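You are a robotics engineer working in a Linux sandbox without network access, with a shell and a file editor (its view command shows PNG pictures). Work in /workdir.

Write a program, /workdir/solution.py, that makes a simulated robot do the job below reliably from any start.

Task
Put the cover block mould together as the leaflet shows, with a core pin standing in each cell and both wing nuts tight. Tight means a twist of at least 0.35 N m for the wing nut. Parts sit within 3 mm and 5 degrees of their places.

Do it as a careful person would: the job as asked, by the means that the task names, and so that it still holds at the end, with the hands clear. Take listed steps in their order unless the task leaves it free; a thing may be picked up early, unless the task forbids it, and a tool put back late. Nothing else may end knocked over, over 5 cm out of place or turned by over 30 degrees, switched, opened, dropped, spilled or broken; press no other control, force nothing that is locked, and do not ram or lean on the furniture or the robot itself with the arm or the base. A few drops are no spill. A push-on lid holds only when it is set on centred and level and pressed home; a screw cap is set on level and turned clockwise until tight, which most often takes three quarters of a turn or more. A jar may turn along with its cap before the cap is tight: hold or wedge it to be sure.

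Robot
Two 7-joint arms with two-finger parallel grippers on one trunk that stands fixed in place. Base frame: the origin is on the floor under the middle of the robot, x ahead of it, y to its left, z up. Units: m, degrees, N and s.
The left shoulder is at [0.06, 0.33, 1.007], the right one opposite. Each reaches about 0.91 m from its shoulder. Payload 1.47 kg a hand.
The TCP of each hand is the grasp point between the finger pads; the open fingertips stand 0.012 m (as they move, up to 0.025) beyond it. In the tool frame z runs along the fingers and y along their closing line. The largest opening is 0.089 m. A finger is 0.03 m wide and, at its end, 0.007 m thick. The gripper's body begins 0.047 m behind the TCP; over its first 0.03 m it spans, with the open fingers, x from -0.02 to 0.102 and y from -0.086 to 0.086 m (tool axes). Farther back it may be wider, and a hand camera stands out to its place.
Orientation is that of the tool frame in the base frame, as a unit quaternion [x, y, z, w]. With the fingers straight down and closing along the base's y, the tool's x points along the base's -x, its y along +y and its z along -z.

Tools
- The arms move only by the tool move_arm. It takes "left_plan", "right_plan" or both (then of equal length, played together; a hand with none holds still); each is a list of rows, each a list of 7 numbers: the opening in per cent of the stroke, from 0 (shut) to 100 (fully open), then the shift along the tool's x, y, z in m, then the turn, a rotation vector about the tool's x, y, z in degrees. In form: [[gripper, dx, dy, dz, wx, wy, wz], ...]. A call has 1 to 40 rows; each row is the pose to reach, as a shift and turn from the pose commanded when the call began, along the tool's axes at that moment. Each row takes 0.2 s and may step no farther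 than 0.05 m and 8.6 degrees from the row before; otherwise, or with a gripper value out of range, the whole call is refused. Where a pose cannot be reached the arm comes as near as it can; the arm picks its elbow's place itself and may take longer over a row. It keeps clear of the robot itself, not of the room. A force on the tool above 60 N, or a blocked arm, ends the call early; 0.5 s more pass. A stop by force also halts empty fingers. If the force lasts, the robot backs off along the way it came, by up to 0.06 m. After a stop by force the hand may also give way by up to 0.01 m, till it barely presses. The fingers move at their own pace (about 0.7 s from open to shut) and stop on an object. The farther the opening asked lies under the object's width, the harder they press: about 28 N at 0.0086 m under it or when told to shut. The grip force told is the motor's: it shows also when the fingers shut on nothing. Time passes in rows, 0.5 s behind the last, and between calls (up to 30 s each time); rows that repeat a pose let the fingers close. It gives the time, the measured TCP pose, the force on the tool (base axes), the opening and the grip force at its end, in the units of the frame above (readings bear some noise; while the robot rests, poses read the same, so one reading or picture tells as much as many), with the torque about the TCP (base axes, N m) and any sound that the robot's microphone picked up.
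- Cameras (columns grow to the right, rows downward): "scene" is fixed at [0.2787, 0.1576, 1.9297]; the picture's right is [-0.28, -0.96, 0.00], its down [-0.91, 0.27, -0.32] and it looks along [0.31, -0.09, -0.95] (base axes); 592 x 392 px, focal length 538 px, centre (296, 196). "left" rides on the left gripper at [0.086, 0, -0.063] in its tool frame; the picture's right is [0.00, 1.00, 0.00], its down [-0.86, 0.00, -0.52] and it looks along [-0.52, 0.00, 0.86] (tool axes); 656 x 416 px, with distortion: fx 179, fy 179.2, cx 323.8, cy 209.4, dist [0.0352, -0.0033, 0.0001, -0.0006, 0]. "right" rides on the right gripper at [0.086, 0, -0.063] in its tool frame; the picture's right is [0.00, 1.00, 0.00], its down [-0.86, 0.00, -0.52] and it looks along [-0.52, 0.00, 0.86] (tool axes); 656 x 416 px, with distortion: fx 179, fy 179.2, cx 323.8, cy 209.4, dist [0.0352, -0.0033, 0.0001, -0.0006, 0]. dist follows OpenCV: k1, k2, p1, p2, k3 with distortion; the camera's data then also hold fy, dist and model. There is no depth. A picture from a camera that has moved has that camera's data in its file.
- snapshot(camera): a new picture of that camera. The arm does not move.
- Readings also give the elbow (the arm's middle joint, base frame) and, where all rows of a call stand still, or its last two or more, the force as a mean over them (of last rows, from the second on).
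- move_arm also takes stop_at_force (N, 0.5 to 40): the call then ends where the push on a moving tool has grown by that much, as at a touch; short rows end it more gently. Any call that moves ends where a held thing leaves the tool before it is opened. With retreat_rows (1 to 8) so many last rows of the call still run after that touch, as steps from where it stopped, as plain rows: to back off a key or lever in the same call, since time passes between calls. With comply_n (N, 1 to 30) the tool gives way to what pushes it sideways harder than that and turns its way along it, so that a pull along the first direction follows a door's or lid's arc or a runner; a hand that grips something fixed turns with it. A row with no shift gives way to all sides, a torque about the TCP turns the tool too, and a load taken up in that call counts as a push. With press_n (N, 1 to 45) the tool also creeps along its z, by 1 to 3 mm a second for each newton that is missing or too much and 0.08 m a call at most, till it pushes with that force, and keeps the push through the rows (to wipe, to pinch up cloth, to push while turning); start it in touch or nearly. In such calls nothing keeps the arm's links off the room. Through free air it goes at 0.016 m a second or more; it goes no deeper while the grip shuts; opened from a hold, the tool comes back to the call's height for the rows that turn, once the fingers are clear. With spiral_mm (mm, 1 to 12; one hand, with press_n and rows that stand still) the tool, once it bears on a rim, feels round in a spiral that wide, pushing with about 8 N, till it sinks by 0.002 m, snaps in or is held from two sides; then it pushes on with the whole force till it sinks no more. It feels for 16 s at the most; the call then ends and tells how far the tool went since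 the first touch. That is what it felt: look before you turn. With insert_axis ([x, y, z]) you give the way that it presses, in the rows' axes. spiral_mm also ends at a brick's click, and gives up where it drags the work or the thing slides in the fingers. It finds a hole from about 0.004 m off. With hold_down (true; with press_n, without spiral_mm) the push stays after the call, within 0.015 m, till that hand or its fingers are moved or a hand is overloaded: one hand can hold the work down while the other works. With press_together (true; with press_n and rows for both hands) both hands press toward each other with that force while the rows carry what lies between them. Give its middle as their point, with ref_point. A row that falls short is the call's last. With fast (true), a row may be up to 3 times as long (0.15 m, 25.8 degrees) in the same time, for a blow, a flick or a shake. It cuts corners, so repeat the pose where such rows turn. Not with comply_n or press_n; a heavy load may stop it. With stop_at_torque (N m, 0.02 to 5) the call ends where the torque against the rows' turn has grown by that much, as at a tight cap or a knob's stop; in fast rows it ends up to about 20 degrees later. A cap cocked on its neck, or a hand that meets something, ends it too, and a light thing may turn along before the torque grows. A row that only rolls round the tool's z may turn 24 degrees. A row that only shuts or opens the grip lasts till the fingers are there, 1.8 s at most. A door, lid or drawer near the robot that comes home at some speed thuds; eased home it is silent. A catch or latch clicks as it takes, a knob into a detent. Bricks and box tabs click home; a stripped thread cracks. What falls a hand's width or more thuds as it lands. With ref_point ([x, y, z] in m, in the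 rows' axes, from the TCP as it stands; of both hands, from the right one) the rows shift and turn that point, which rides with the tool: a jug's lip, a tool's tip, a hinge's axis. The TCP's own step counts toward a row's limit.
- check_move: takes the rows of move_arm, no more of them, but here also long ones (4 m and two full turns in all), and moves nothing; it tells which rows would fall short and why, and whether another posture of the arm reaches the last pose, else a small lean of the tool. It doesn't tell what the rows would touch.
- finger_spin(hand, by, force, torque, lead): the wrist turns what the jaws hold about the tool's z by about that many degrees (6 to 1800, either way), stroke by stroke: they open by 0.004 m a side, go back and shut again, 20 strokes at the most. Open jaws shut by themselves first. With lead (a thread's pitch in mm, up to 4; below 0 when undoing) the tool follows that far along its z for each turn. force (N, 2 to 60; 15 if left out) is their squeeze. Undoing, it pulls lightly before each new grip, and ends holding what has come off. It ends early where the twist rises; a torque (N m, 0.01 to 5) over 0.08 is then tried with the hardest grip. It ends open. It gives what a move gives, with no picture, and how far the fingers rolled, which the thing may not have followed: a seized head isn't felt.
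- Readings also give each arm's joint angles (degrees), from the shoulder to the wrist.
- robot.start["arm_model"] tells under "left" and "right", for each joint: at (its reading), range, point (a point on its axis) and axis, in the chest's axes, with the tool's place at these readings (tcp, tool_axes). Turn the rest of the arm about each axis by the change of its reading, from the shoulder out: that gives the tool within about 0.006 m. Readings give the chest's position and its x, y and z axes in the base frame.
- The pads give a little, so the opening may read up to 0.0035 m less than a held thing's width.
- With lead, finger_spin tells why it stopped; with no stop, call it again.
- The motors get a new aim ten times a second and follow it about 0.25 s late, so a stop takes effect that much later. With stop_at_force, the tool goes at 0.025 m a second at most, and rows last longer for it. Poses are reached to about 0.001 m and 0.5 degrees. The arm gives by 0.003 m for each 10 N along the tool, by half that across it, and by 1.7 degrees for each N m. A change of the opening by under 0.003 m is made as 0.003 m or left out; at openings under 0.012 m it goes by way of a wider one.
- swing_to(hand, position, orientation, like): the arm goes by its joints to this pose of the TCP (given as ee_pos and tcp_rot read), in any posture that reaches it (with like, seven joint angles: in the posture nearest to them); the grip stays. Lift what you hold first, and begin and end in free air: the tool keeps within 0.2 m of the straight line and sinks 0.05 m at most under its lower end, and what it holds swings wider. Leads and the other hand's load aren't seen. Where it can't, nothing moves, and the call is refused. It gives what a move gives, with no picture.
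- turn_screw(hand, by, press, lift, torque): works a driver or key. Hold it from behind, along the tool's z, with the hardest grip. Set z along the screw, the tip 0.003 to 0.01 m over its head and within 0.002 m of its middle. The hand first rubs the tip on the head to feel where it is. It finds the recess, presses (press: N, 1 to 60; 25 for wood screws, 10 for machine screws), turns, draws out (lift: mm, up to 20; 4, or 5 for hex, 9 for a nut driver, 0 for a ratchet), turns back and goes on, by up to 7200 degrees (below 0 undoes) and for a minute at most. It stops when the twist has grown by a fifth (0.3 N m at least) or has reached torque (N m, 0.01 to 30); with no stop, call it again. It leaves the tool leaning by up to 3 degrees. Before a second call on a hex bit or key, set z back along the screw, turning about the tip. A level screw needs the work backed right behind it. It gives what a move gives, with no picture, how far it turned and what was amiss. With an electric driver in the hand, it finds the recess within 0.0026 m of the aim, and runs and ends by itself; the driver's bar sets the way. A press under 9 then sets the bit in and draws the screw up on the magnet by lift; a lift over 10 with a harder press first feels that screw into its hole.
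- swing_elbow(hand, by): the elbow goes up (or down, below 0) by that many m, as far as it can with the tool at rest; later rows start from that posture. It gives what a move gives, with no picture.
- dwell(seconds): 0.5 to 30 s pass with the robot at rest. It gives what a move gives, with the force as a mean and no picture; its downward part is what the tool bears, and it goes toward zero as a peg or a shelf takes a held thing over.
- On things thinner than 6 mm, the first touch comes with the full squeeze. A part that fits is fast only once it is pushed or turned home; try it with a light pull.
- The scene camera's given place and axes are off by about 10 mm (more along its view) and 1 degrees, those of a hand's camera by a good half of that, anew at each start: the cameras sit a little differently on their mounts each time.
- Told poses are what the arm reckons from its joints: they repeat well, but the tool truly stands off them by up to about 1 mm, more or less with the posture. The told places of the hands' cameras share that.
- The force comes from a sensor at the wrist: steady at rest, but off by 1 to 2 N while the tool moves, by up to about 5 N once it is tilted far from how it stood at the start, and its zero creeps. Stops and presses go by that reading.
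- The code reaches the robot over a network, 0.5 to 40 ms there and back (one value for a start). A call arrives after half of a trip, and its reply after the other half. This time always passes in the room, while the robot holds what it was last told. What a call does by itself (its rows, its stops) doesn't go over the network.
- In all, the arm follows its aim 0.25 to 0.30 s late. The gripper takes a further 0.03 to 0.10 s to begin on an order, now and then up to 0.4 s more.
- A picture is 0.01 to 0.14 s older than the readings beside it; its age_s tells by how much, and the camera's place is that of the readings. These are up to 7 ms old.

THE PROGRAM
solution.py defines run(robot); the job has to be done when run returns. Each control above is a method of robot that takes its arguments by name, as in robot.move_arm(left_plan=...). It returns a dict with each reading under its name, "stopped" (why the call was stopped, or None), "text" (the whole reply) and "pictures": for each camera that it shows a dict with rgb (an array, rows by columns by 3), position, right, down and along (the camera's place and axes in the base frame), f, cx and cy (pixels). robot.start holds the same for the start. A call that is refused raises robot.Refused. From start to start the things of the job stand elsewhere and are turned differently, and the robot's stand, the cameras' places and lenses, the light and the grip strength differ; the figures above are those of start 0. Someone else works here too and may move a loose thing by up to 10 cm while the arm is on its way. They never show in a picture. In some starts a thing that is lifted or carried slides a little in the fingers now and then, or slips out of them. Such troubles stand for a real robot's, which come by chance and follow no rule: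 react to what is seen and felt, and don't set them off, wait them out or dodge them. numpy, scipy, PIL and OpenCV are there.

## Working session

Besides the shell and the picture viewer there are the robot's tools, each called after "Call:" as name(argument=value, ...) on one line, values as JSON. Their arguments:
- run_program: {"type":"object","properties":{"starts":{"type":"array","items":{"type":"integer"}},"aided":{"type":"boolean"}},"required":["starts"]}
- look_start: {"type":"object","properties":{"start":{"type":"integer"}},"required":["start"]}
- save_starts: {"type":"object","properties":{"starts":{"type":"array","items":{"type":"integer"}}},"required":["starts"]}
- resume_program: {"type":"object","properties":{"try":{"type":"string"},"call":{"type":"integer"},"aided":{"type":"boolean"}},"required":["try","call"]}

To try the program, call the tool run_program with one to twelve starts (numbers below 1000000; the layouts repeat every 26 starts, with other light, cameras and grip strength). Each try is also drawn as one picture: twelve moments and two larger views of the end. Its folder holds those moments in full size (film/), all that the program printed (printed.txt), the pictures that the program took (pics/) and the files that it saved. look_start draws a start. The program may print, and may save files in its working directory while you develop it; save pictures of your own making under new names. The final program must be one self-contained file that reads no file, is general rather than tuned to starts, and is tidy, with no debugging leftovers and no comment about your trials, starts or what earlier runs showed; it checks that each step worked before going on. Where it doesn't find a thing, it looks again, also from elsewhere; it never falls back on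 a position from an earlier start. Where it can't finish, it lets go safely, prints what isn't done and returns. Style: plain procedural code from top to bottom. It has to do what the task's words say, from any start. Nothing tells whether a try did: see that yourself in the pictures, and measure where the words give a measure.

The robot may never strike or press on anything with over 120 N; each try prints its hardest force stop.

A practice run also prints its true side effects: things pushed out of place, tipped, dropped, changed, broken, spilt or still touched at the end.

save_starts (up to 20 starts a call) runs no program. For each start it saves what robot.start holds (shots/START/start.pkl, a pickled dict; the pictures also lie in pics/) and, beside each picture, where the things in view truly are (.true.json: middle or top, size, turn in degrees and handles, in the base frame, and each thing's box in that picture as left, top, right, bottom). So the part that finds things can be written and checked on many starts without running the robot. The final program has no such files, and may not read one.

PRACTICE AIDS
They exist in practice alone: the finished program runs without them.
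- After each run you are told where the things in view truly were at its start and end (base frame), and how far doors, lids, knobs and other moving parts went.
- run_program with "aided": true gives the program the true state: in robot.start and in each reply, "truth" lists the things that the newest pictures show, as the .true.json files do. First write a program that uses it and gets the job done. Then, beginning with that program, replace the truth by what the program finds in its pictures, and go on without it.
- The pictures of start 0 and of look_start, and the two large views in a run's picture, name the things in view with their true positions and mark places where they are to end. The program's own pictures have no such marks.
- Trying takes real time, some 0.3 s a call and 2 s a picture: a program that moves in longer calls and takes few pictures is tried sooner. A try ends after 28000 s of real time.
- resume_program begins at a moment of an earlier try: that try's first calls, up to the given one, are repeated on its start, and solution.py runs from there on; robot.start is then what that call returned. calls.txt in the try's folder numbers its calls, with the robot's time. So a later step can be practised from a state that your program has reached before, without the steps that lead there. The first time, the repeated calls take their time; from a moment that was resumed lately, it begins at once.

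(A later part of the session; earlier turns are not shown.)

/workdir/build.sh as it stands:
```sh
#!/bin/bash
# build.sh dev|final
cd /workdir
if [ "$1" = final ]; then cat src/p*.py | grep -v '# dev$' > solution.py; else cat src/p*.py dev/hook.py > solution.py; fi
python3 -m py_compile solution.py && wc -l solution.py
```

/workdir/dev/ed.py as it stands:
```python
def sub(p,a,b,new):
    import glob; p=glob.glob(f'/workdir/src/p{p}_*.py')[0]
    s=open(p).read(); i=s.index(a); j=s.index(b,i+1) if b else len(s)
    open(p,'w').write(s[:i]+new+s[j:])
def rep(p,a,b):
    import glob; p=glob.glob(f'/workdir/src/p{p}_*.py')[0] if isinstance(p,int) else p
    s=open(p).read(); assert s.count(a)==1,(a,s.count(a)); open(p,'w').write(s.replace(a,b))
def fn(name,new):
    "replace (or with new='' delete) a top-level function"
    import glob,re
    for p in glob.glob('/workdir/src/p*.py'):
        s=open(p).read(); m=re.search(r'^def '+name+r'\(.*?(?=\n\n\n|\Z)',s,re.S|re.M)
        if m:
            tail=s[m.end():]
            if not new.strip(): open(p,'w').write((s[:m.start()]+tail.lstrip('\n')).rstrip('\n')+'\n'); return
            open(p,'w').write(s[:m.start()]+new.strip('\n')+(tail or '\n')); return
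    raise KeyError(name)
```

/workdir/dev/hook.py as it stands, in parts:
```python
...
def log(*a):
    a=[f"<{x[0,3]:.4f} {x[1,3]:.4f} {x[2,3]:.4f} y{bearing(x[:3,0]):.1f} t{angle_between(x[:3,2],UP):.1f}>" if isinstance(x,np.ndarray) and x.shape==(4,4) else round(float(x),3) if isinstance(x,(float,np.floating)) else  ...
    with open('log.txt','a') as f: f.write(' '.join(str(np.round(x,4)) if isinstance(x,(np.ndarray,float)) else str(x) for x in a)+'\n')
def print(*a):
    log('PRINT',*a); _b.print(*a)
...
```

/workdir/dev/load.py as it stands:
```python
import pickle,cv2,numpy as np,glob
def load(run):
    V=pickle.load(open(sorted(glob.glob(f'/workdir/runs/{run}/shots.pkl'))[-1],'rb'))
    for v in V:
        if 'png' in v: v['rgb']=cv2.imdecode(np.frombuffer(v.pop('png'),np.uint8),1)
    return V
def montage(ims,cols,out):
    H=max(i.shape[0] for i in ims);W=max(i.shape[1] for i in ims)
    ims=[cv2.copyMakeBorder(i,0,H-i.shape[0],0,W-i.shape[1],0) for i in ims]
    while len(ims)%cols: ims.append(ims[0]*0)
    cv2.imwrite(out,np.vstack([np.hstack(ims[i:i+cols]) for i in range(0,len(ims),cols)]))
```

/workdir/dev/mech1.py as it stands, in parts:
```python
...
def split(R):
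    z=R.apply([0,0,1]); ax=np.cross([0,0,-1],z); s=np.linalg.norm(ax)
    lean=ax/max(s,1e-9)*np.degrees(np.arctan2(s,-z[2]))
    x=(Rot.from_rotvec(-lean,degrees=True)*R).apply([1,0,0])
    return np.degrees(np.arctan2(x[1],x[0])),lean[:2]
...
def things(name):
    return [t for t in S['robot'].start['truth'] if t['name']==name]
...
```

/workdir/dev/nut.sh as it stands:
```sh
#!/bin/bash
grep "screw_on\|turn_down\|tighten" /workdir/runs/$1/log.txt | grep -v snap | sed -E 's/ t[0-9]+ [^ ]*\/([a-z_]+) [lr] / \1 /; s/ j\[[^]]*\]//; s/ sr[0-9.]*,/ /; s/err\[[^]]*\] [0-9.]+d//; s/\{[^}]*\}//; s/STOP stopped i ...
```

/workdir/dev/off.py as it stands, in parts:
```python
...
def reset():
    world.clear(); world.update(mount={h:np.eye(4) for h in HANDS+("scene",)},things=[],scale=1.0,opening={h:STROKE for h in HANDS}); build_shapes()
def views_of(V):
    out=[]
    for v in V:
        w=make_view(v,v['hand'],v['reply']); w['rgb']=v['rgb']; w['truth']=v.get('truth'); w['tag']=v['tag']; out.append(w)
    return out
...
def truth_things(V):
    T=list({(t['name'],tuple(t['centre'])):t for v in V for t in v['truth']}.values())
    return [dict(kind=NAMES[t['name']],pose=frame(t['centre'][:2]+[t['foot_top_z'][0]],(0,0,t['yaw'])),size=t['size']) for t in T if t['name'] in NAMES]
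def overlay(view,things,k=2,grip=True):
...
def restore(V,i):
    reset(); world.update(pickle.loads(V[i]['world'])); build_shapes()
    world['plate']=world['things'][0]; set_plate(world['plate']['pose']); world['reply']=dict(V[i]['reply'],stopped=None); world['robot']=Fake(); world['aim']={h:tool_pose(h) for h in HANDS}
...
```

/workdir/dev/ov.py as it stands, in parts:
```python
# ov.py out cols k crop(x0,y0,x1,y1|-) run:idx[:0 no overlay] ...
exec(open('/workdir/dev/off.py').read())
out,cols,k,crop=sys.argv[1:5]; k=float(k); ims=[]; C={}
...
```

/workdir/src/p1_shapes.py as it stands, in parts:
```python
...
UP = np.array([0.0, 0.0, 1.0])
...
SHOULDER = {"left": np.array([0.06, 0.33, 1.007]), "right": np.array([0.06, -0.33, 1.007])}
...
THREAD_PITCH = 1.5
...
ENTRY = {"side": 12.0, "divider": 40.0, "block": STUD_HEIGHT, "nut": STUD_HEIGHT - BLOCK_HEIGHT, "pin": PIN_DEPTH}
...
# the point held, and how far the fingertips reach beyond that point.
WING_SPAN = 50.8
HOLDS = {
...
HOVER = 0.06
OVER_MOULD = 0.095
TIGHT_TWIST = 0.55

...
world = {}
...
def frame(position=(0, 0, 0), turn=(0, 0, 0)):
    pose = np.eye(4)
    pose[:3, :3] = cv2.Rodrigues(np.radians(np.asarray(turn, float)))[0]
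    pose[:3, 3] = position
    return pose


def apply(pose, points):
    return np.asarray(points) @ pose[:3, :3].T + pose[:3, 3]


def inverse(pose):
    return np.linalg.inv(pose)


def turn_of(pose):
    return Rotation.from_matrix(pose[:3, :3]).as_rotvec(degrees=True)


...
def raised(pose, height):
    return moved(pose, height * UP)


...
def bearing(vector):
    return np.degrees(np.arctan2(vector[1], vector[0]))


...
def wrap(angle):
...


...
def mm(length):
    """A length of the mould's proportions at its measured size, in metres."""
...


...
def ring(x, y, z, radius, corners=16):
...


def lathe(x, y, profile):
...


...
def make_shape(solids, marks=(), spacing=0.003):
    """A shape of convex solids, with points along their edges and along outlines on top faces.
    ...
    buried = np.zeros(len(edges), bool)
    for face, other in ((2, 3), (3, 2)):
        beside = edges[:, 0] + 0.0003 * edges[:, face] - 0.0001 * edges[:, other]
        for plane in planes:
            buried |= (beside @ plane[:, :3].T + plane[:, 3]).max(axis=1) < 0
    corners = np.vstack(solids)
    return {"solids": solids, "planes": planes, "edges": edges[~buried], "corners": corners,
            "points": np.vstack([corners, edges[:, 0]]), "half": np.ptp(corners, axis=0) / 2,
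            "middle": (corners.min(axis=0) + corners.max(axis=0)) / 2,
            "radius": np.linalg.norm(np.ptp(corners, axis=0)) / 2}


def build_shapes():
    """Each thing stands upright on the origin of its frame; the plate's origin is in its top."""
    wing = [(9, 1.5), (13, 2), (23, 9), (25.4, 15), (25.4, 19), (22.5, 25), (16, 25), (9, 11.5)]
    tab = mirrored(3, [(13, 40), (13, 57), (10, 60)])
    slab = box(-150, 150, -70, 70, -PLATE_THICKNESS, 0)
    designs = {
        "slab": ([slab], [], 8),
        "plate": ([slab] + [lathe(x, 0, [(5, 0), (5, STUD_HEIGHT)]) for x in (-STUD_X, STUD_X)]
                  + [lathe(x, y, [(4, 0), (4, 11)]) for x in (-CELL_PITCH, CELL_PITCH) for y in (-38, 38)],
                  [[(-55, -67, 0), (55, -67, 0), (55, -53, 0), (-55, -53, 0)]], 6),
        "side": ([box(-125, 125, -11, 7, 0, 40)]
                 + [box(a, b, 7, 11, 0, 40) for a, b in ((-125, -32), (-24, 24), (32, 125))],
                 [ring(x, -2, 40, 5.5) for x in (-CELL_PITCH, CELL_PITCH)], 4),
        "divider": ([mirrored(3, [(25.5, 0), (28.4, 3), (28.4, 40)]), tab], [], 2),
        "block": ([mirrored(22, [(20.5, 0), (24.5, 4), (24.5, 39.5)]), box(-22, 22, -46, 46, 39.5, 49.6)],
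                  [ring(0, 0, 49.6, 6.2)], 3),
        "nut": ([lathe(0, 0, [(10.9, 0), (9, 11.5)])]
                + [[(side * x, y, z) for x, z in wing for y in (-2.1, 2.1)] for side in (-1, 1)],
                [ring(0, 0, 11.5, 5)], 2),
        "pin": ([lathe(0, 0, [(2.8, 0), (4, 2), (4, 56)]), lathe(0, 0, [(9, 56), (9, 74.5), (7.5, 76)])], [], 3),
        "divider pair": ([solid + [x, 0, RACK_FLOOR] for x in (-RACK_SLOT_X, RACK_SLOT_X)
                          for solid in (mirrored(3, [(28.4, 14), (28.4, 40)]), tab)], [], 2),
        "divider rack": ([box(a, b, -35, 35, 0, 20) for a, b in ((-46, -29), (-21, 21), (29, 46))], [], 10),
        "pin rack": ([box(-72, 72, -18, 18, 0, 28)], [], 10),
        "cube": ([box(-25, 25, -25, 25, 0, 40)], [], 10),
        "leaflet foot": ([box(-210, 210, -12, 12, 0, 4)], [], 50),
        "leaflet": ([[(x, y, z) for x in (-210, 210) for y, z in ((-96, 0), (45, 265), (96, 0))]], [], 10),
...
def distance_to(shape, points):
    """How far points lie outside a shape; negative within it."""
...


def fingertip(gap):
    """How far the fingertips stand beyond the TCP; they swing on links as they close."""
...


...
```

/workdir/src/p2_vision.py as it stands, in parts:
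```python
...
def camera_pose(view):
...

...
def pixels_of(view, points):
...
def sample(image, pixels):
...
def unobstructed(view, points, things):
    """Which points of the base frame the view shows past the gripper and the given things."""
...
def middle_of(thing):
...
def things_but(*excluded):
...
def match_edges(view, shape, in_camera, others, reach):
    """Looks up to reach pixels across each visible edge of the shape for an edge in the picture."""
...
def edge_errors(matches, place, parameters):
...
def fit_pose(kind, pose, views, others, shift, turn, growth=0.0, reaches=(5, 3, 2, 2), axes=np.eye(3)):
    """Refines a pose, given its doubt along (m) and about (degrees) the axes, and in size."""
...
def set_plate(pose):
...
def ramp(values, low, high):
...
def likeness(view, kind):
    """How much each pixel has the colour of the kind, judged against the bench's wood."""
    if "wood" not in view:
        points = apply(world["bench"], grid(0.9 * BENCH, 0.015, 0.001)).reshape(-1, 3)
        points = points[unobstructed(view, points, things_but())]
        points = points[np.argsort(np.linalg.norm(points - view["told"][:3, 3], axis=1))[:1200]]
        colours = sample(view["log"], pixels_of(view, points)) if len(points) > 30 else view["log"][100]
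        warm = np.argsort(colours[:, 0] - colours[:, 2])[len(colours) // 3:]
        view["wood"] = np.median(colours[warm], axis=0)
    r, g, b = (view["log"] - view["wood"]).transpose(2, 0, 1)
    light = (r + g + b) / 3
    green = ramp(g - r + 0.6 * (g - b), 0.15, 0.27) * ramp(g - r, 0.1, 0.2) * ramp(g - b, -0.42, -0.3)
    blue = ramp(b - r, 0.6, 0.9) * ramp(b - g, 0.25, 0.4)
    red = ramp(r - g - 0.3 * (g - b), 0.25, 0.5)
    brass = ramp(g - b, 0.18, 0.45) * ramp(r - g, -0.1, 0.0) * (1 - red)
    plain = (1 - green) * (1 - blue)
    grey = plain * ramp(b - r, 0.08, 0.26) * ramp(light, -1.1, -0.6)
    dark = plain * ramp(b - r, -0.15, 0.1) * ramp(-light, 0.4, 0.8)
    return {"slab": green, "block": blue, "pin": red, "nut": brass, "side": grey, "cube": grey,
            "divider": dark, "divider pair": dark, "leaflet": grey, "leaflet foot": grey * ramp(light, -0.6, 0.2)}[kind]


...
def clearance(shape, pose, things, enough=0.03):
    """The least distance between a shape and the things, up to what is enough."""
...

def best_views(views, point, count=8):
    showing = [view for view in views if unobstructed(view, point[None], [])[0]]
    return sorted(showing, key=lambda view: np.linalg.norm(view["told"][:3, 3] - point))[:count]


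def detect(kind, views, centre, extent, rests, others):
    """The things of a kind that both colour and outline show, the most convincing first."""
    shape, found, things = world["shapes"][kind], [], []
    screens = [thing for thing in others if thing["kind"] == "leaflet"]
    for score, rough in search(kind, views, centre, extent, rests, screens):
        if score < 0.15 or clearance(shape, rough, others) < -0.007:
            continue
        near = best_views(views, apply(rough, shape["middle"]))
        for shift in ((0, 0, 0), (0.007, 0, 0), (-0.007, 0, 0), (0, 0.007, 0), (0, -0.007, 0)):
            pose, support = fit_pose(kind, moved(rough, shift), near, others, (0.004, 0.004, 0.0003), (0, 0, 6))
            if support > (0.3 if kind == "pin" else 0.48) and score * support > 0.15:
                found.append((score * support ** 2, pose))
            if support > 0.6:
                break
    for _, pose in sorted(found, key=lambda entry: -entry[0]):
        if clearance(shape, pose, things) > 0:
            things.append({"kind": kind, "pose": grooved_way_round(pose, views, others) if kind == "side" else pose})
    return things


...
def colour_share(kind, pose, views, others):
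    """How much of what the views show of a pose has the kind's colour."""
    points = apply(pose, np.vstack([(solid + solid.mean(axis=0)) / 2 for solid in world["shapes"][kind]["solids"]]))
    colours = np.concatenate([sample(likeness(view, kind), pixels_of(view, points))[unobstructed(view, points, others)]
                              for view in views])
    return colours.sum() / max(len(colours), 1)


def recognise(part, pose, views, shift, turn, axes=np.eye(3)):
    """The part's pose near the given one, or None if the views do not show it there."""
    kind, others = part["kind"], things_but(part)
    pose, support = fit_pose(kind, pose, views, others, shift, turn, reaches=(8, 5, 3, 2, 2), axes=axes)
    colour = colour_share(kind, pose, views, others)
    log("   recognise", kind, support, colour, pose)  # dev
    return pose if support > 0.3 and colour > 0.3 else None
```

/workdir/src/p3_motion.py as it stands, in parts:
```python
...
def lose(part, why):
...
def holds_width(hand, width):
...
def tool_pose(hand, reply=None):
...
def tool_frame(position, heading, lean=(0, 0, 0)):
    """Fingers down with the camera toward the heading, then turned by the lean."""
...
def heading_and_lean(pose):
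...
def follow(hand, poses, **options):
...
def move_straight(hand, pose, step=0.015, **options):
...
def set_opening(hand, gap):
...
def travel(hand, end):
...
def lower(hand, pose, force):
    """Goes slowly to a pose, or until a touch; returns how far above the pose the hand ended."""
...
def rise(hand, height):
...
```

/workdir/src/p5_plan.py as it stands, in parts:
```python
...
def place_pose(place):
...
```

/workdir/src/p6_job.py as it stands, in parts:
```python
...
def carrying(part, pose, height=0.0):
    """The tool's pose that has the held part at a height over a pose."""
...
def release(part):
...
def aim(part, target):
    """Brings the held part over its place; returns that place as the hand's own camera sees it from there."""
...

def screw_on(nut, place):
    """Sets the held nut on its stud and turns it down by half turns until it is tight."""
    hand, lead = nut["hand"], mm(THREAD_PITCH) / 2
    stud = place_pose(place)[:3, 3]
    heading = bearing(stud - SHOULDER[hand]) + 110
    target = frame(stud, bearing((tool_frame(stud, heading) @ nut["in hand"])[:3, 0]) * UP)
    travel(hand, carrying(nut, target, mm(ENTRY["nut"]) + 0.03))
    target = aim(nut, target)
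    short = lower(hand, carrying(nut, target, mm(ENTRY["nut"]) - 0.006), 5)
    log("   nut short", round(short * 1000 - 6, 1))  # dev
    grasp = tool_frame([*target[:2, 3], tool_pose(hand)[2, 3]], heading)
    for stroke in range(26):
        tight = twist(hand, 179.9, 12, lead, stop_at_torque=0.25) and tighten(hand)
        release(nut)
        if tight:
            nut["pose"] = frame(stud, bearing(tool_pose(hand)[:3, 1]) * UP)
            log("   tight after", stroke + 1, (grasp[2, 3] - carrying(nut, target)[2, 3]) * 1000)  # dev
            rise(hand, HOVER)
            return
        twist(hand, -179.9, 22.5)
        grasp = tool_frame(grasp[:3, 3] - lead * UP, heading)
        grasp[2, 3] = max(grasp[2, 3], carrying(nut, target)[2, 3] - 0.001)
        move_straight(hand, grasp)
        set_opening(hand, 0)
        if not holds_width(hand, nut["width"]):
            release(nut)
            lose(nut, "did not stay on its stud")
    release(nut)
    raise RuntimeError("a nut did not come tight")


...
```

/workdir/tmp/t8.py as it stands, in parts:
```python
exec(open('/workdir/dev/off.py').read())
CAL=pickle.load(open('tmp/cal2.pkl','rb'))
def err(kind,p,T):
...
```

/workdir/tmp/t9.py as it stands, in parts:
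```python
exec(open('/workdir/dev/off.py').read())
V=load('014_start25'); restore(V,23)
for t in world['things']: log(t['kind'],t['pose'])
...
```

View /workdir/tmp/a.png

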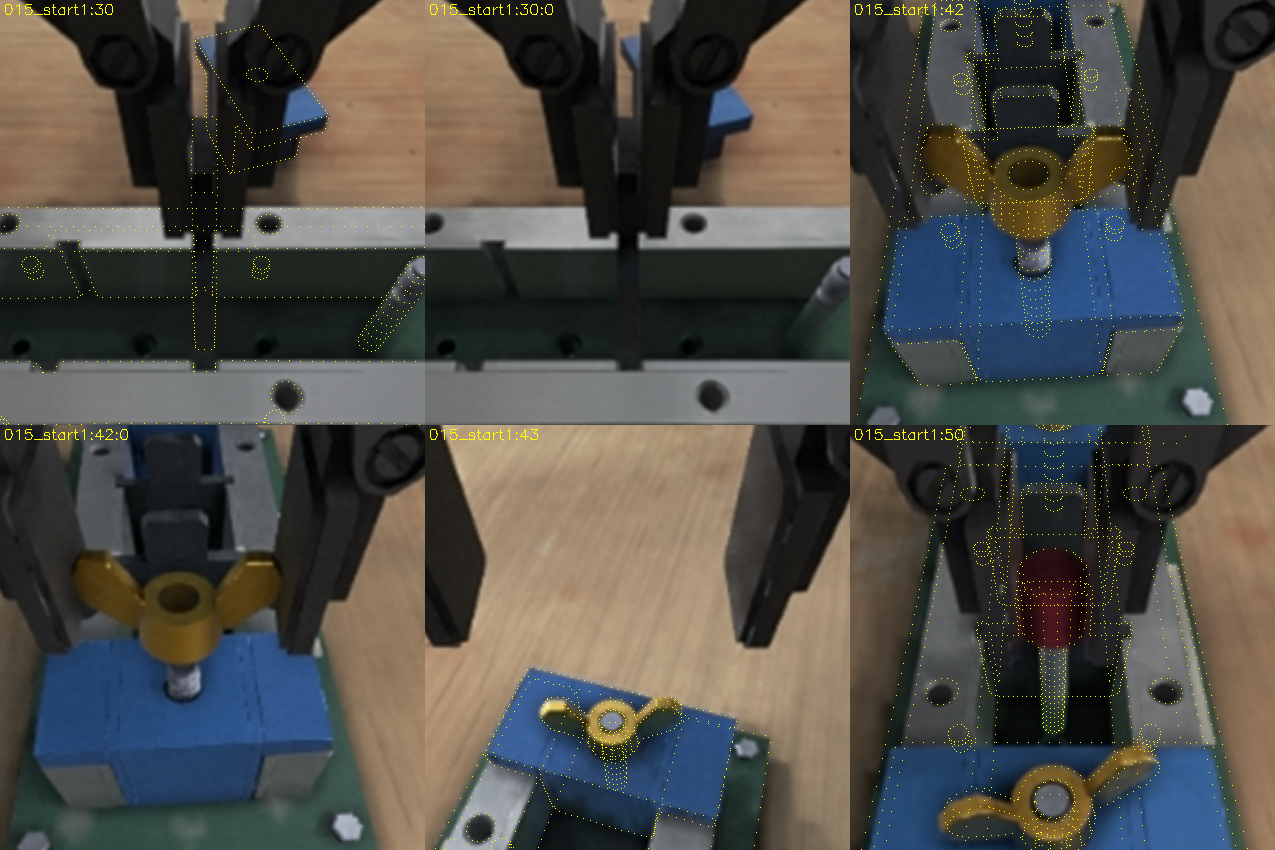

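```bash
cd /workdir && cat > dev/zoom.py <<'E'
# zoom.py out cols kind half k run:idx ...  (crop round nearest thing of kind; overlay that thing only)
exec(open('/workdir/dev/off.py').read())
out,cols,kind,half,k=sys.argv[1:6]; k=float(k); half=int(half); ims=[]; C={}
for a in sys.argv[6:]:
    run,i,*no=a.split(':'); i=int(i)
    if run not in C: C[run]=load(run)
    V=C[run]; restore(V,i); w=views_of([V[i]])[0]
    t=min([t for t in things_but() if t['kind']==kind],key=lambda t:np.linalg.norm((t['pose']-tool_pose(w['hand']))[:3,3]))
    im=overlay(w,[] if no else [t],k,False); c=(w['size']-1-pixels_of(w,middle_of(t)))*k
    im=cv2.getRectSubPix(im,(int(2*half*k),int(1.6*half*k)),tuple(map(float,c)))
    im=np.uint8(255*(im/255.)**.7)
    cv2.putText(im,a,(3,14),0,.5,(0,255,255)); ims.append(im)
montage(ims,int(cols),out)
E
python3 dev/zoom.py tmp/a.png 3 nut 46 5 015_start1:47 015_start1:45 015_start1:48 015_start1:47:0 015_start1:45:0 015_start1:50
```

```text
(no output)
```

View /workdir/tmp/a.png

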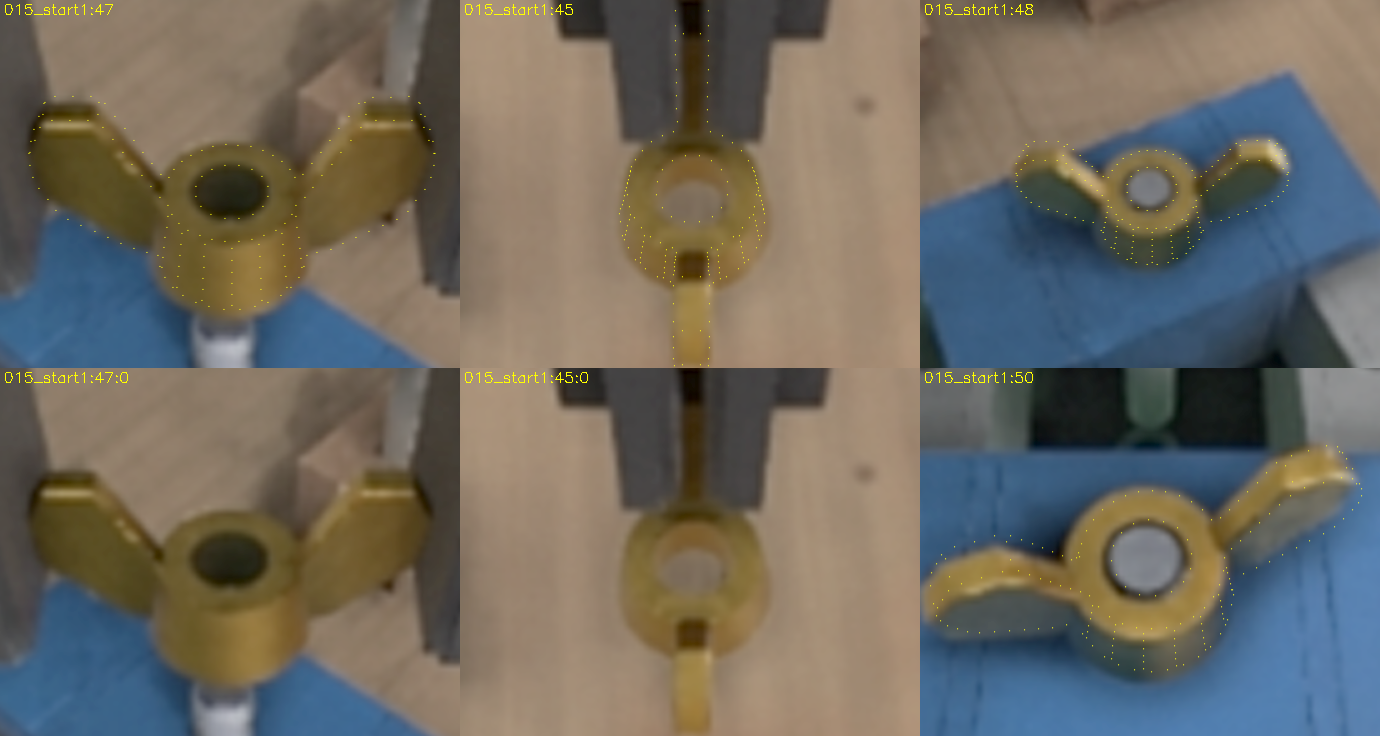

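```bash
cd /workdir && cat > tmp/t11.py <<'E'
exec(open('/workdir/dev/off.py').read())
D=[]
for run,idx in (('015_start1',(41,42,43,44,46,47,48,50,51,53)),('015_start0',(41,42))):
    V=load(run)
    for i in idx:
        restore(V,i); w=views_of([V[i]])[0]
        t=min([t for t in things_but() if t['kind']=='nut'],key=lambda t:np.linalg.norm((t['pose']-w['told'])[:3,3]))
        D.append([w,t['pose'],world['scale'],world['mount'],world['held'] is not None,tool_pose(w['hand'])])
def shape(p,s):
    r0,r1,h,b,th,x1,z1,x2,z2,xt,za,zb,x3,zt,x4,z5=p
    wing=[(9,z1),(x1,z1),(x2,z2),(xt,za),(xt,zb),(x3,zt),(x4,zt),(9,z5)]
    so=[lathe(0,0,[(r0,0),(r1,h)])]+[[(sd*x,y,z) for x,z in wing for y in (-th,th)] for sd in (-1,1)]
    return make_shape([np.array(x)*.001*s for x in so],[ring(0,0,h,b)*.001*s],.001)
def cost(p,refit=False):
    c=[]; S={}
    for d in D:
        w,pose,s,mt,held,tool=d; world['mount']=mt
        if s not in S: S[s]=shape(p,s)
        world['shapes']['nut']=S[s]
        if refit:
            d[1],sup=fit_pose('nut',pose,[w],[],(.002,.002,0),(0,0,3),reaches=(3,2,2)); pose=d[1]
            if held:
                q,su=fit_pose('nut',pose,[w],[],(.003,.0003,.003),(.3,4,.3),reaches=(8,5,3,2,2),axes=tool[:3,:3]); print('  ',((inverse(tool)@(q-pose))[:3,3]*1000).round(1),turn_of(inverse(pose)@q).round(1),round(su,2),end='')
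        m=match_edges(w,S[s],inverse(camera_pose(w))@pose,[],3)
        e=edge_errors([m],lambda x,v:inverse(camera_pose(v))@pose,0)
        c.append(np.sum(m['weight']*e**2/(e**2+.8))/m['weight'].sum())
    return np.mean(c)
p0=np.array([10.9,9,11.5,5,2.1,13,2,23,9,25.4,15,19,22.5,25,16,11.5]); p=p0.copy()
for step in (.6,.4,.4,.2,.2,.1):
    f=lambda p,**k:cost(p,**k)+.0005*((p-p0)**2).sum()
    best=f(p,refit=True)
    for k in range(len(p)):
        for sg in (1,-1):
            q=p.copy(); q[k]+=sg*step; c=f(q)
            if c<best: best,p=c,q; break
    print('\n',round(best,3),p.round(1))
cost(p,True)
E
time python3 tmp/t11.py
```

```text
   [ 1.  -0.1 -1.8] [-2.4 -0.  -0. ] 0.54   [ 1.2  0.  -1.7] [-2.4  0.   0. ] 0.63   [-0.3  0.  -0.3] [ 1.3 -0.4 -0.1] 0.6   [2.5 0.  0.5] [-5.4  1.7  0.1] 0.52   [ 0.8  0.  -1. ] [-0.6  0.   0. ] 0.52
 0.214 [11.5  9.6 11.5  5.   2.1 12.4  2.6 22.4  9.6 24.8 15.6 19.6 22.5 24.4 16.  11.5]
   [ 1.  -0.1 -1. ] [ 0.1 -0.  -0. ] 0.91   [ 1.2 -0.  -1.2] [0.5 0.  0. ] 0.93   [ 0.2 -0.1 -1.3] [ 0.7 -0.2  0. ] 0.93   [2.7 0.2 5.8] [-3.9  1.4  0.1] 0.49   [ 0.7  0.1 -0.6] [ 0.7 -0.   0. ] 0.86
 0.182 [11.5  9.6 11.5  5.   2.1 12.4  2.6 22.  10.  24.8 15.6 19.2 22.5 24.4 16.  11.5]
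   [ 1.2 -0.1 -1.1] [ 0.3 -0.  -0. ] 0.95   [ 1.3 -0.  -1.3] [0.6 0.  0. ] 0.94   [ 0.3 -0.1 -1.7] [ 0.7 -0.2  0. ] 0.93   [2.7 0.2 5.6] [-3.9  1.4  0. ] 0.49   [ 0.8  0.1 -0.7] [ 0.9 -0.   0. ] 0.89
 0.178 [11.5  9.6 11.5  5.   2.1 12.8  2.6 21.6 10.  24.8 15.2 19.2 22.5 24.4 16.  11.5]
   [ 1.1 -0.  -1.1] [ 0.2 -0.  -0. ] 0.95   [ 1.1 -0.  -1.2] [0.5 0.  0. ] 0.97   [ 0.3 -0.1 -1.6] [ 0.7 -0.2  0. ] 0.93   [2.7 0.2 5.7] [-3.3  1.2 -0. ] 0.51   [ 0.8  0.1 -0.7] [ 0.9 -0.   0. ] 0.89
 0.167 [11.7  9.8 11.5  5.2  2.1 13.   2.6 21.4 10.  24.8 15.  19.4 22.5 24.4 16.  11.7]
   [ 0.7 -0.  -0.6] [ 0.6 -0.  -0. ] 0.94   [ 0.5 -0.  -0.4] [ 1.2 -0.  -0. ] 0.95   [ 0.2 -0.  -0.9] [ 0.6 -0.2 -0. ] 0.9   [3.1 0.  8.6] [-3.   1.1 -0. ] 0.52   [ 0.2  0.  -0.1] [ 1. -0. -0.] 0.89
 0.154 [11.7  9.8 11.7  5.2  2.1 13.2  2.6 21.4 10.  24.8 15.  19.4 22.5 24.4 16.2 11.9]
   [ 0.3 -0.  -0.1] [ 0.9  0.  -0. ] 0.94   [ 0.  -0.   0.1] [0.9 0.  0. ] 0.98   [ 0.1 -0.  -0.7] [ 0.5 -0.1 -0. ] 0.9   [3.1 0.  8.6] [-4.   1.4  0. ] 0.53   [-0.2 -0.   0.4] [ 0.9 -0.  -0. ] 0.91
 0.148 [11.7  9.7 11.8  5.3  2.1 13.2  2.7 21.3 10.  24.8 15.  19.4 22.5 24.4 16.3 11.8]
   [ 0.4 -0.  -0.3] [ 1.  0. -0.] 0.94   [-0.1 -0.   0.3] [0.8 0.1 0. ] 0.98   [ 0.2 -0.  -0.9] [ 0.5 -0.2 -0. ] 0.91   [3.1 0.  8.5] [-2.9  1.  -0. ] 0.53   [-0.3 -0.   0.4] [ 0.8 -0.  -0. ] 0.89
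real	0m8.602s
user	0m8.719s
sys	0m0.068s
```

```bash
cd /workdir && grep -E "found nut|recognise nut" runs/015_start0/log.txt | head -8; python3 dev/zoom.py tmp/a.png 2 nut 120 2 015_start0:56 015_start0:56:0
```

```text
   found nut <0.7615 -0.1582 0.7377 y-117.6 t0.0>
   found nut <0.4890 0.3840 0.7383 y-167.3 t0.0>
   recognise nut 0.771 0.82 <0.4884 0.3839 0.7383 y-166.9 t0.0>
   recognise nut 0.55 0.655 <0.6331 0.1627 0.8254 y3.5 t0.9>
   found nut <0.7612 -0.1582 0.7379 y-117.3 t0.0>
   recognise nut 0.784 0.0 <0.7609 -0.1588 0.7379 y-118.7 t0.0>
   found nut <0.7613 -0.1583 0.7379 y-118.1 t0.0>
   recognise nut 0.81 0.0 <0.7605 -0.1583 0.7377 y-120.7 t0.0>
```

View /workdir/tmp/a.png

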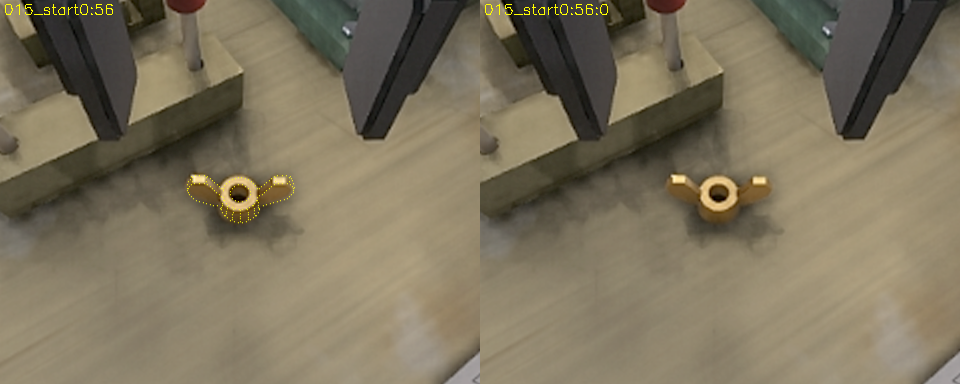

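```bash
cd /workdir && cat > tmp/e.py <<'E'
exec(open('/workdir/dev/ed.py').read())
rep(1,'wing = [(9, 1.5), (13, 2), (23, 9), (25.4, 15), (25.4, 19), (22.5, 25), (16, 25), (9, 11.5)]','wing = [(9, 2.7), (13.2, 2.7), (21.3, 10), (25, 15), (25, 19.4), (22.5, 24.5), (16.3, 24.5), (9, 11.9)]')
rep(1,'[(10.9, 0), (9, 11.5)]','[(11.8, 0), (9.7, 12)]'); rep(1,'ring(0, 0, 11.5, 5)','ring(0, 0, 12, 5.3)'); rep(1,'WING_SPAN = 50.8','WING_SPAN = 50.6')
E
python3 tmp/e.py; cat > tmp/t12.py <<'E'
exec(open('/workdir/dev/off.py').read())
CAL=pickle.load(open('tmp/cal2.pkl','rb'))
for r in list(CAL)+['014_start25','015_start0']:
    V=load(r)
    if r in CAL:
        c=CAL[r]; reset(); world.update(mount=c['mount'],scale=c['scale']); build_shapes()
        world['plate']=dict(kind='plate',pose=None); world['things']=[world['plate']]; set_plate(c['plate'])
    else: restore(V,25)
    o={}
    for v in V[3:60]:
        if v['hand']=='scene': continue
        w=views_of([v])[0]; T=truth_things([v]); likeness(w,'nut')
        for t in T:
            if t['kind'] in('nut','pin') and np.linalg.norm((t['pose']-w['told'])[:3,3])<.36 and t['pose'][2,3]<world['bench'][2,3]+.012:
                so=world['shapes'][t['kind']]['solids'][0 if t['kind']=='nut' else 1]; P=apply(t['pose'],(so+so.mean(0))/2)
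                ok=unobstructed(w,P,[x for x in T if x is not t]+[world['plate']])
                if ok.mean()>.9:
                    c=np.median(sample(w['log'],pixels_of(w,P))@np.array([[1,-1,0],[0,1,-1]]).T,0); wd=-np.diff(w['wood'])
                    o.setdefault(t['kind'],[]).append(c-wd); o.setdefault('wood',[]).append(wd)
    print(r[4:],*[f"{k} rg {np.min(x,0)[0]:.2f}..{np.max(x,0)[0]:.2f} gb {np.min(x,0)[1]:.2f}..{np.max(x,0)[1]:.2f} |".replace('0.','.') for k,x in sorted(o.items())])
E
python3 tmp/t12.py
```

```text
start0 nut rg .12...23 gb .25...52 | pin rg .96..1.14 gb -.35..-.18 | wood rg .01...14 gb .26...34 |
start16 nut rg .09...13 gb .31...41 | pin rg .79...88 gb -.34..-.24 | wood rg .03...09 gb .15...29 |
start20 nut rg .05...09 gb .48...56 | pin rg .86..1.01 gb -.44..-.28 | wood rg .1...17 gb .12...18 |
start1 nut rg .04...12 gb .49...77 | pin rg .84...97 gb -.45..-.33 | wood rg .14...21 gb .2...24 |
start10 nut rg .08...15 gb .57...90 | pin rg .9..1.10 gb -.11...01 | wood rg .06...12 gb .21...24 |
start11 nut rg .1...21 gb .44...96 | pin rg .7...82 gb -.16...03 | wood rg .12...20 gb .2...29 |
start12 nut rg .18...28 gb .32...60 | pin rg .94..1.08 gb -.1...01 | wood rg -.03...03 gb .22...28 |
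start2 nut rg .1...15 gb .41...61 | pin rg .85..1.07 gb -.44..-.37 | wood rg .12...16 gb .18...35 |
start3 nut rg .02...11 gb .63...80 | pin rg .68...76 gb -.17..-.14 | wood rg .16...22 gb .06...12 |
start4 nut rg .13...23 gb .57..1.32 | pin rg .73...89 gb -.12...12 | wood rg .05...20 gb .27...30 |
start5 nut rg .05...23 gb .35...72 | pin rg .71...79 gb -.05...14 | wood rg .07...14 gb .22...27 |
start6 nut rg .04...06 gb .52...84 | pin rg .7...84 gb .13...42 | wood rg .26...28 gb .23...25 |
start7 nut rg .08...19 gb .33...63 | pin rg .84..1.07 gb -.24..-.18 | wood rg .11...16 gb .16...23 |
start8 nut rg .1...22 gb .59..1.08 | pin rg .89..1.07 gb .19...46 | wood rg .05...11 gb .14...24 |
start9 nut rg .09...21 gb .33...76 | pin rg .86..1.09 gb -.73..-.53 | wood rg .08...14 gb .3...39 |
start25 nut rg .11...26 gb .24...51 | pin rg .77..1.05 gb -.24..-.17 | wood rg .08...25 gb .23...29 |
start0 nut rg .11...24 gb .25...55 | pin rg .75..1.09 gb -.33..-.20 | wood rg -.0...14 gb .28...34 |
```

```bash
cd /workdir && cat > tmp/e.py <<'E'
exec(open('/workdir/dev/ed.py').read())
rep(1,'''            "middle": (corners''','''            "inner": np.vstack([(solid + solid.mean(axis=0)) / 2 for solid in solids]),
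            "middle": (corners''')
rep(1,'WING_SPAN = 50.6','WING_SPAN, HUB_WIDTH = 50.6, 22.0')
rep(2,'red = ramp(r - g - 0.3 * (g - b), 0.25, 0.5)','red = ramp(r - g, 0.38, 0.58)')
rep(2,'ramp(g - b, 0.18, 0.45)','ramp(g - b + 0.5 * (r - g), 0.2, 0.45)')
rep(2,'clearance(shape, rough, others) < -0.007','overlaps(shape, rough, others)')
rep(2,'        if clearance(shape, pose, things) > 0:','        if clearance(shape, pose, things) > -0.001 and not overlaps(shape, pose, things + others):')
rep(2,'def best_views','''def overlaps(shape, pose, things):
    """Whether much of the shape lies within one of the things."""
    return any(np.mean(distance_to(world["shapes"][thing["kind"]], apply(inverse(thing["pose"]) @ pose, shape["inner"])) < 0) > 0.2
               for thing in things)


def best_views''')
rep(2,'np.vstack([(solid + solid.mean(axis=0)) / 2 for solid in world["shapes"][kind]["solids"]])','world["shapes"][kind]["inner"]')
rep(2,'return pose if support > 0.3 and colour > 0.3 else None','return pose if support > (0.35 if colour > 0.3 else 0.65) else None')
fn('twist','''
def twist(hand, axis, angle, step, lead=0.0, **options):
    """Turns the hand clockwise about an upright axis, and lets it sink by lead for each full turn."""
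    count = int(np.ceil(abs(angle) / step))
    start = frame(-axis) @ world["aim"][hand]
    return follow(hand, [frame(axis - lead * turn / 360 * UP, -turn * UP) @ start
                         for turn in angle * np.arange(1, count + 1) / count], **options)
''')
fn('tighten','''
def start_thread(nut, stud, heading):
    """Sets the held nut on the stud and gives it a half turn, until a light pull shows that it has caught."""
    hand, entry = nut["hand"], mm(ENTRY["nut"])
    target = frame(stud, bearing((tool_frame(stud, heading) @ nut["in hand"])[:3, 0]) * UP)
    for _ in range(4):
        travel(hand, carrying(nut, target, entry + 0.03))
        seen = aim(nut, target)
        short = lower(hand, carrying(nut, seen, entry - 0.008), 5)
        log("   nut short", round(short * 1000 - 8, 1))  # dev
        if twist(hand, seen[:3, 3], 179, 8, mm(THREAD_PITCH) + 0.001, stop_at_torque=0.25):
            twist(hand, seen[:3, 3], -((heading - heading_and_lean(tool_pose(hand))[0]) % 360), 8, mm(THREAD_PITCH))
        elif move_straight(hand, raised(world["aim"][hand], 0.005), 0.001, stop_at_force=4):
            return seen[:3, 3]
        rise(hand, 0.02)
    raise RuntimeError("a nut did not catch on its stud")


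def half_turn(hand, axis, snug):
    """Turns the nut on by a half turn, in small steps once it is snug; returns the twist that it then takes."""
    end, twists = heading_and_lean(world["aim"][hand])[0] - 179, [0.0, 0.0, 0.0]
    if snug or twist(hand, axis, 179, 12, mm(THREAD_PITCH), stop_at_torque=SNUG_TWIST):
        while wrap(heading_and_lean(world["aim"][hand])[0] - end) > 1 and np.median(twists[-3:]) < TIGHT_TWIST:
            twist(hand, axis, 3, 3)
            twists.append(world["reply"][hand + "_moment"][2])
        log("   twists", np.round(twists[3:], 2))  # dev
    return np.median(twists[-3:])
''')
fn('screw_on','''
def screw_on(nut, place):
    """Starts the held nut and turns it tight. That is done by its hub, where the pads' edges drive the wings."""
    hand, stud = nut["hand"], place_pose(place)[:3, 3]
    heading = bearing(stud - SHOULDER[hand]) + 45
    axis = start_thread(nut, stud, heading + 90)
    release(nut)
    torque = 0.0
    for stroke in range(24):
        height = mm(4 + max(9 - stroke * THREAD_PITCH / 2, 0)) + fingertip(mm(HUB_WIDTH))
        twist(hand, axis, -min((heading - heading_and_lean(world["aim"][hand])[0]) % 360, 179), 22.5)
        move_straight(hand, tool_frame(axis + height * UP, heading))
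        set_opening(hand, 0)
        on_stud = holds_width(hand, mm(HUB_WIDTH))
        if on_stud:
            torque = half_turn(hand, axis, torque > SNUG_TWIST)
        release(nut)
        nut["pose"] = frame(stud, (heading_and_lean(tool_pose(hand))[0] + 20) * UP)
        if not on_stud or torque >= TIGHT_TWIST:
            break
    log("   strokes", stroke + 2)  # dev
    rise(hand, HOVER)
    if torque < TIGHT_TWIST:
        lose(nut, "did not come tight")
''')
rep(1,'TIGHT_TWIST = 0.55','SNUG_TWIST, TIGHT_TWIST = 0.2, 0.55')
E
python3 tmp/e.py && ./build.sh dev
```

```text
1396 solution.py
```

Call:
run_program(starts=[0,2,3,4,5,6], aided=true)

```text
start 0: the program ran to its end; ended at 685 s after 429 calls; force stops 0; side effects: none; picture: runs/016_start0/film.png
truly, at the start (base frame, m): mould side middle [0.647, 0.254, 0.757], turned -13.0 degrees; divider plate middle [0.595, -0.158, 0.772], turned -86.0 degrees; end block middle [0.756, 0.151, 0.761], turned -119.0 degrees; mould side middle [0.674, 0.443, 0.757], turned -160.0 degrees; divider plate middle [0.598, -0.204, 0.772], turned -86.0 degrees; end block middle [0.471, -0.251, 0.761], turned -62.0 degrees; core pin middle [0.695, -0.148, 0.779], turned -86.0 degrees; core pin middle [0.698, -0.194, 0.779], turned -86.0 degrees; core pin middle [0.701, -0.24, 0.779], turned -86.0 degrees; wing nut middle [0.489, 0.383, 0.75], turned 13.0 degrees; wing nut middle [0.761, -0.158, 0.75], turned 61.0 degrees
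truly, at the end (base frame, m): mould side middle [0.607, 0.065, 0.772], turned -86.0 degrees; divider plate middle [0.638, 0.094, 0.781], turned -86.0 degrees; end block middle [0.634, 0.162, 0.776], turned -87.0 degrees; mould side middle [0.673, 0.07, 0.772], turned 94.0 degrees; divider plate middle [0.642, 0.042, 0.781], turned -86.0 degrees; end block middle [0.647, -0.027, 0.776], turned -86.0 degrees; core pin middle [0.636, 0.119, 0.777], turned -71.0 degrees; core pin middle [0.64, 0.068, 0.777], turned -70.0 degrees; core pin middle [0.643, 0.016, 0.777], turned -11.0 degrees; wing nut middle [0.633, 0.162, 0.811], turned 95.0 degrees; wing nut middle [0.646, -0.027, 0.811], turned 141.0 degrees
The mould is put together.

start 2: the program ran to its end; ended at 752 s after 484 calls; force stops 0; side effects: none; picture: runs/016_start2/film.png
truly, at the start (base frame, m): mould side middle [0.702, 0.185, 0.768], turned 0.0 degrees; divider plate middle [0.594, -0.22, 0.783], turned -89.0 degrees; end block middle [0.442, 0.362, 0.772], turned 78.0 degrees; mould side middle [0.749, 0.296, 0.768], turned -9.0 degrees; divider plate middle [0.595, -0.267, 0.783], turned -89.0 degrees; end block middle [0.436, -0.243, 0.772], turned 88.0 degrees; core pin middle [0.694, -0.215, 0.79], turned -89.0 degrees; core pin middle [0.695, -0.261, 0.79], turned -89.0 degrees; core pin middle [0.696, -0.308, 0.79], turned -89.0 degrees; wing nut middle [0.898, 0.296, 0.761], turned -94.0 degrees; wing nut middle [0.647, -0.359, 0.761], turned -154.0 degrees
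truly, at the end (base frame, m): mould side middle [0.615, 0.002, 0.783], turned -88.0 degrees; divider plate middle [0.649, 0.029, 0.792], turned -88.0 degrees; end block middle [0.646, 0.099, 0.787], turned 91.0 degrees; mould side middle [0.683, 0.003, 0.783], turned 91.0 degrees; divider plate middle [0.65, -0.024, 0.792], turned -89.0 degrees; end block middle [0.652, -0.094, 0.787], turned 91.0 degrees; core pin middle [0.647, 0.055, 0.788], turned 48.0 degrees; core pin middle [0.649, -0.001, 0.788], turned -74.0 degrees; core pin middle [0.65, -0.049, 0.788], turned 16.0 degrees; wing nut middle [0.646, 0.099, 0.822], turned 35.0 degrees; wing nut middle [0.651, -0.093, 0.822], turned -100.0 degrees
The mould is put together.

start 3: the program ran to its end; ended at 744 s after 470 calls; force stops 0; side effects: none; picture: runs/016_start3/film.png
truly, at the start (base frame, m): mould side middle [0.639, 0.26, 0.767], turned 179.0 degrees; divider plate middle [0.591, -0.172, 0.782], turned -92.0 degrees; end block middle [0.751, 0.457, 0.772], turned -40.0 degrees; mould side middle [0.729, 0.324, 0.767], turned 2.0 degrees; divider plate middle [0.589, -0.218, 0.782], turned -92.0 degrees; end block middle [0.515, -0.314, 0.772], turned -62.0 degrees; core pin middle [0.691, -0.171, 0.79], turned -92.0 degrees; core pin middle [0.689, -0.218, 0.79], turned -92.0 degrees; core pin middle [0.688, -0.264, 0.79], turned -92.0 degrees; wing nut middle [0.468, 0.288, 0.76], turned 108.0 degrees; wing nut middle [0.811, -0.315, 0.76], turned 130.0 degrees
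truly, at the end (base frame, m): mould side middle [0.624, 0.049, 0.782], turned -92.0 degrees; divider plate middle [0.658, 0.074, 0.792], turned -92.0 degrees; end block middle [0.661, 0.144, 0.787], turned -92.0 degrees; mould side middle [0.691, 0.047, 0.782], turned 88.0 degrees; divider plate middle [0.658, 0.023, 0.792], turned -92.0 degrees; end block middle [0.654, -0.048, 0.787], turned -92.0 degrees; core pin middle [0.659, 0.1, 0.788], turned -168.0 degrees; core pin middle [0.657, 0.046, 0.788], turned -48.0 degrees; core pin middle [0.656, -0.004, 0.788], turned -16.0 degrees; wing nut middle [0.66, 0.144, 0.822], turned -159.0 degrees; wing nut middle [0.655, -0.048, 0.822], turned -120.0 degrees
The mould is put together.

start 4: the program ran to its end; ended at 761 s after 491 calls; force stops 0; side effects: none; picture: runs/016_start4/film.png
truly, at the start (base frame, m): mould side middle [0.619, 0.35, 0.758], turned 5.0 degrees; divider plate middle [0.623, -0.095, 0.775], turned -82.0 degrees; end block middle [0.567, 0.497, 0.763], turned -101.0 degrees; mould side middle [0.454, 0.133, 0.758], turned 58.0 degrees; divider plate middle [0.631, -0.147, 0.775], turned -82.0 degrees; end block middle [0.623, -0.367, 0.763], turned -27.0 degrees; core pin middle [0.722, -0.074, 0.783], turned -82.0 degrees; core pin middle [0.729, -0.127, 0.783], turned -82.0 degrees; core pin middle [0.736, -0.18, 0.783], turned -82.0 degrees; wing nut middle [0.609, 0.42, 0.75], turned 178.0 degrees; wing nut middle [0.809, 0.12, 0.75], turned 174.0 degrees
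truly, at the end (base frame, m): mould side middle [0.69, 0.135, 0.775], turned 98.0 degrees; divider plate middle [0.649, 0.159, 0.786], turned -82.0 degrees; end block middle [0.638, 0.238, 0.78], turned -82.0 degrees; mould side middle [0.615, 0.124, 0.775], turned -82.0 degrees; divider plate middle [0.656, 0.1, 0.786], turned -82.0 degrees; end block middle [0.668, 0.021, 0.78], turned -82.0 degrees; core pin middle [0.644, 0.188, 0.781], turned -112.0 degrees; core pin middle [0.653, 0.13, 0.781], turned 7.0 degrees; core pin middle [0.661, 0.071, 0.781], turned 8.0 degrees; wing nut middle [0.637, 0.238, 0.82], turned 22.0 degrees; wing nut middle [0.668, 0.022, 0.82], turned -175.0 degrees
Setback: a nut was not gripped
The mould is put together.

start 5: the program ran to its end; ended at 369 s after 242 calls; force stops 0; side effects: none; picture: runs/016_start5/film.png
truly, at the start (base frame, m): mould side middle [0.47, 0.249, 0.759], turned -7.0 degrees; divider plate middle [0.606, -0.155, 0.774], turned -84.0 degrees; end block middle [0.531, 0.489, 0.764], turned -132.0 degrees; mould side middle [0.51, 0.348, 0.759], turned 0.0 degrees; divider plate middle [0.61, -0.202, 0.774], turned -84.0 degrees; end block middle [0.777, -0.09, 0.764], turned -16.0 degrees; core pin middle [0.705, -0.142, 0.782], turned -84.0 degrees; core pin middle [0.709, -0.189, 0.782], turned -84.0 degrees; core pin middle [0.714, -0.236, 0.782], turned -84.0 degrees; wing nut middle [0.631, 0.264, 0.752], turned -151.0 degrees; wing nut middle [0.504, 0.08, 0.752], turned 108.0 degrees
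truly, at the end (base frame, m): mould side middle [0.678, 0.074, 0.775], turned 96.0 degrees; divider plate middle [0.642, 0.098, 0.784], turned -84.0 degrees; end block middle [0.634, 0.168, 0.779], turned -84.0 degrees; mould side middle [0.61, 0.067, 0.775], turned -84.0 degrees; divider plate middle [0.647, 0.045, 0.784], turned -84.0 degrees; end block middle [0.797, -0.064, 0.761], turned 23.0 degrees; core pin middle [0.703, -0.143, 0.782], turned -87.0 degrees; core pin middle [0.709, -0.189, 0.782], turned -84.0 degrees; core pin middle [0.714, -0.236, 0.782], turned -84.0 degrees; wing nut middle [0.631, 0.264, 0.752], turned -151.0 degrees; wing nut middle [0.504, 0.08, 0.752], turned 108.0 degrees
Setback: a side slipped out of the fingers
Setback: a block slipped out of the fingers
Setback: a block lies where it cannot be gripped
Setback: a block lies where it cannot be gripped
Setback: a block lies where it cannot be gripped
Setback: a block lies where it cannot be gripped
Stopped: too many setbacks with the blocks
Not fitted: 1 x block, 2 x nut, 3 x pin

start 6: the program crashed; ended at 6 s after 4 calls; force stops 0; side effects: none; picture: runs/016_start6/film.png
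truly, at the start (base frame, m): mould side middle [0.802, 0.273, 0.761], turned -86.0 degrees; divider plate middle [0.576, -0.015, 0.777], turned -89.0 degrees; end block middle [0.44, 0.164, 0.766], turned 156.0 degrees; mould side middle [0.529, 0.437, 0.761], turned -153.0 degrees; divider plate middle [0.577, -0.066, 0.777], turned -89.0 degrees; end block middle [0.758, -0.004, 0.766], turned -12.0 degrees; core pin middle [0.676, -0.008, 0.785], turned -89.0 degrees; core pin middle [0.677, -0.058, 0.785], turned -89.0 degrees; core pin middle [0.678, -0.109, 0.785], turned -89.0 degrees; wing nut middle [0.709, 0.622, 0.753], turned -8.0 degrees; wing nut middle [0.727, -0.198, 0.753], turned -139.0 degrees
truly, at the end (base frame, m): mould side middle [0.802, 0.273, 0.761], turned -86.0 degrees; divider plate middle [0.576, -0.015, 0.777], turned -89.0 degrees; end block middle [0.44, 0.164, 0.766], turned 156.0 degrees; mould side middle [0.529, 0.437, 0.761], turned -153.0 degrees; divider plate middle [0.577, -0.066, 0.777], turned -89.0 degrees; end block middle [0.758, -0.004, 0.766], turned -12.0 degrees; core pin middle [0.676, -0.008, 0.785], turned -89.0 degrees; core pin middle [0.677, -0.058, 0.785], turned -89.0 degrees; core pin middle [0.678, -0.109, 0.785], turned -89.0 degrees; wing nut middle [0.709, 0.622, 0.753], turned -8.0 degrees; wing nut middle [0.727, -0.198, 0.753], turned -139.0 degrees
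Stopped: the right hand was stopped on its way
Traceback (most recent call last):
  File "solution.py", line 1392, in run
    try: _run(_Spy(robot))
         ~~~~^^^^^^^^^^^^^
  File "solution.py", line 1344, in run
    park(hand)
    ~~~~^^^^^^
  File "solution.py", line 822, in park
    travel(hand, max((parked(hand, roll) for roll in rolls), key=lambda pose: room_on_way(hand, [pose], 0.03)))
    ~~~~~~^^^^^^^^^^^^^^^^^^^^^^^^^^^^^^^^^^^^^^^^^^^^^^^^^^^^^^^^^^^^^^^^^^^^^^^^^^^^^^^^^^^^^^^^^^^^^^^^^^^^^
  File "solution.py", line 815, in travel
    raise RuntimeError(f"the {hand} hand was stopped on its way")
RuntimeError: the right hand was stopped on its way
```

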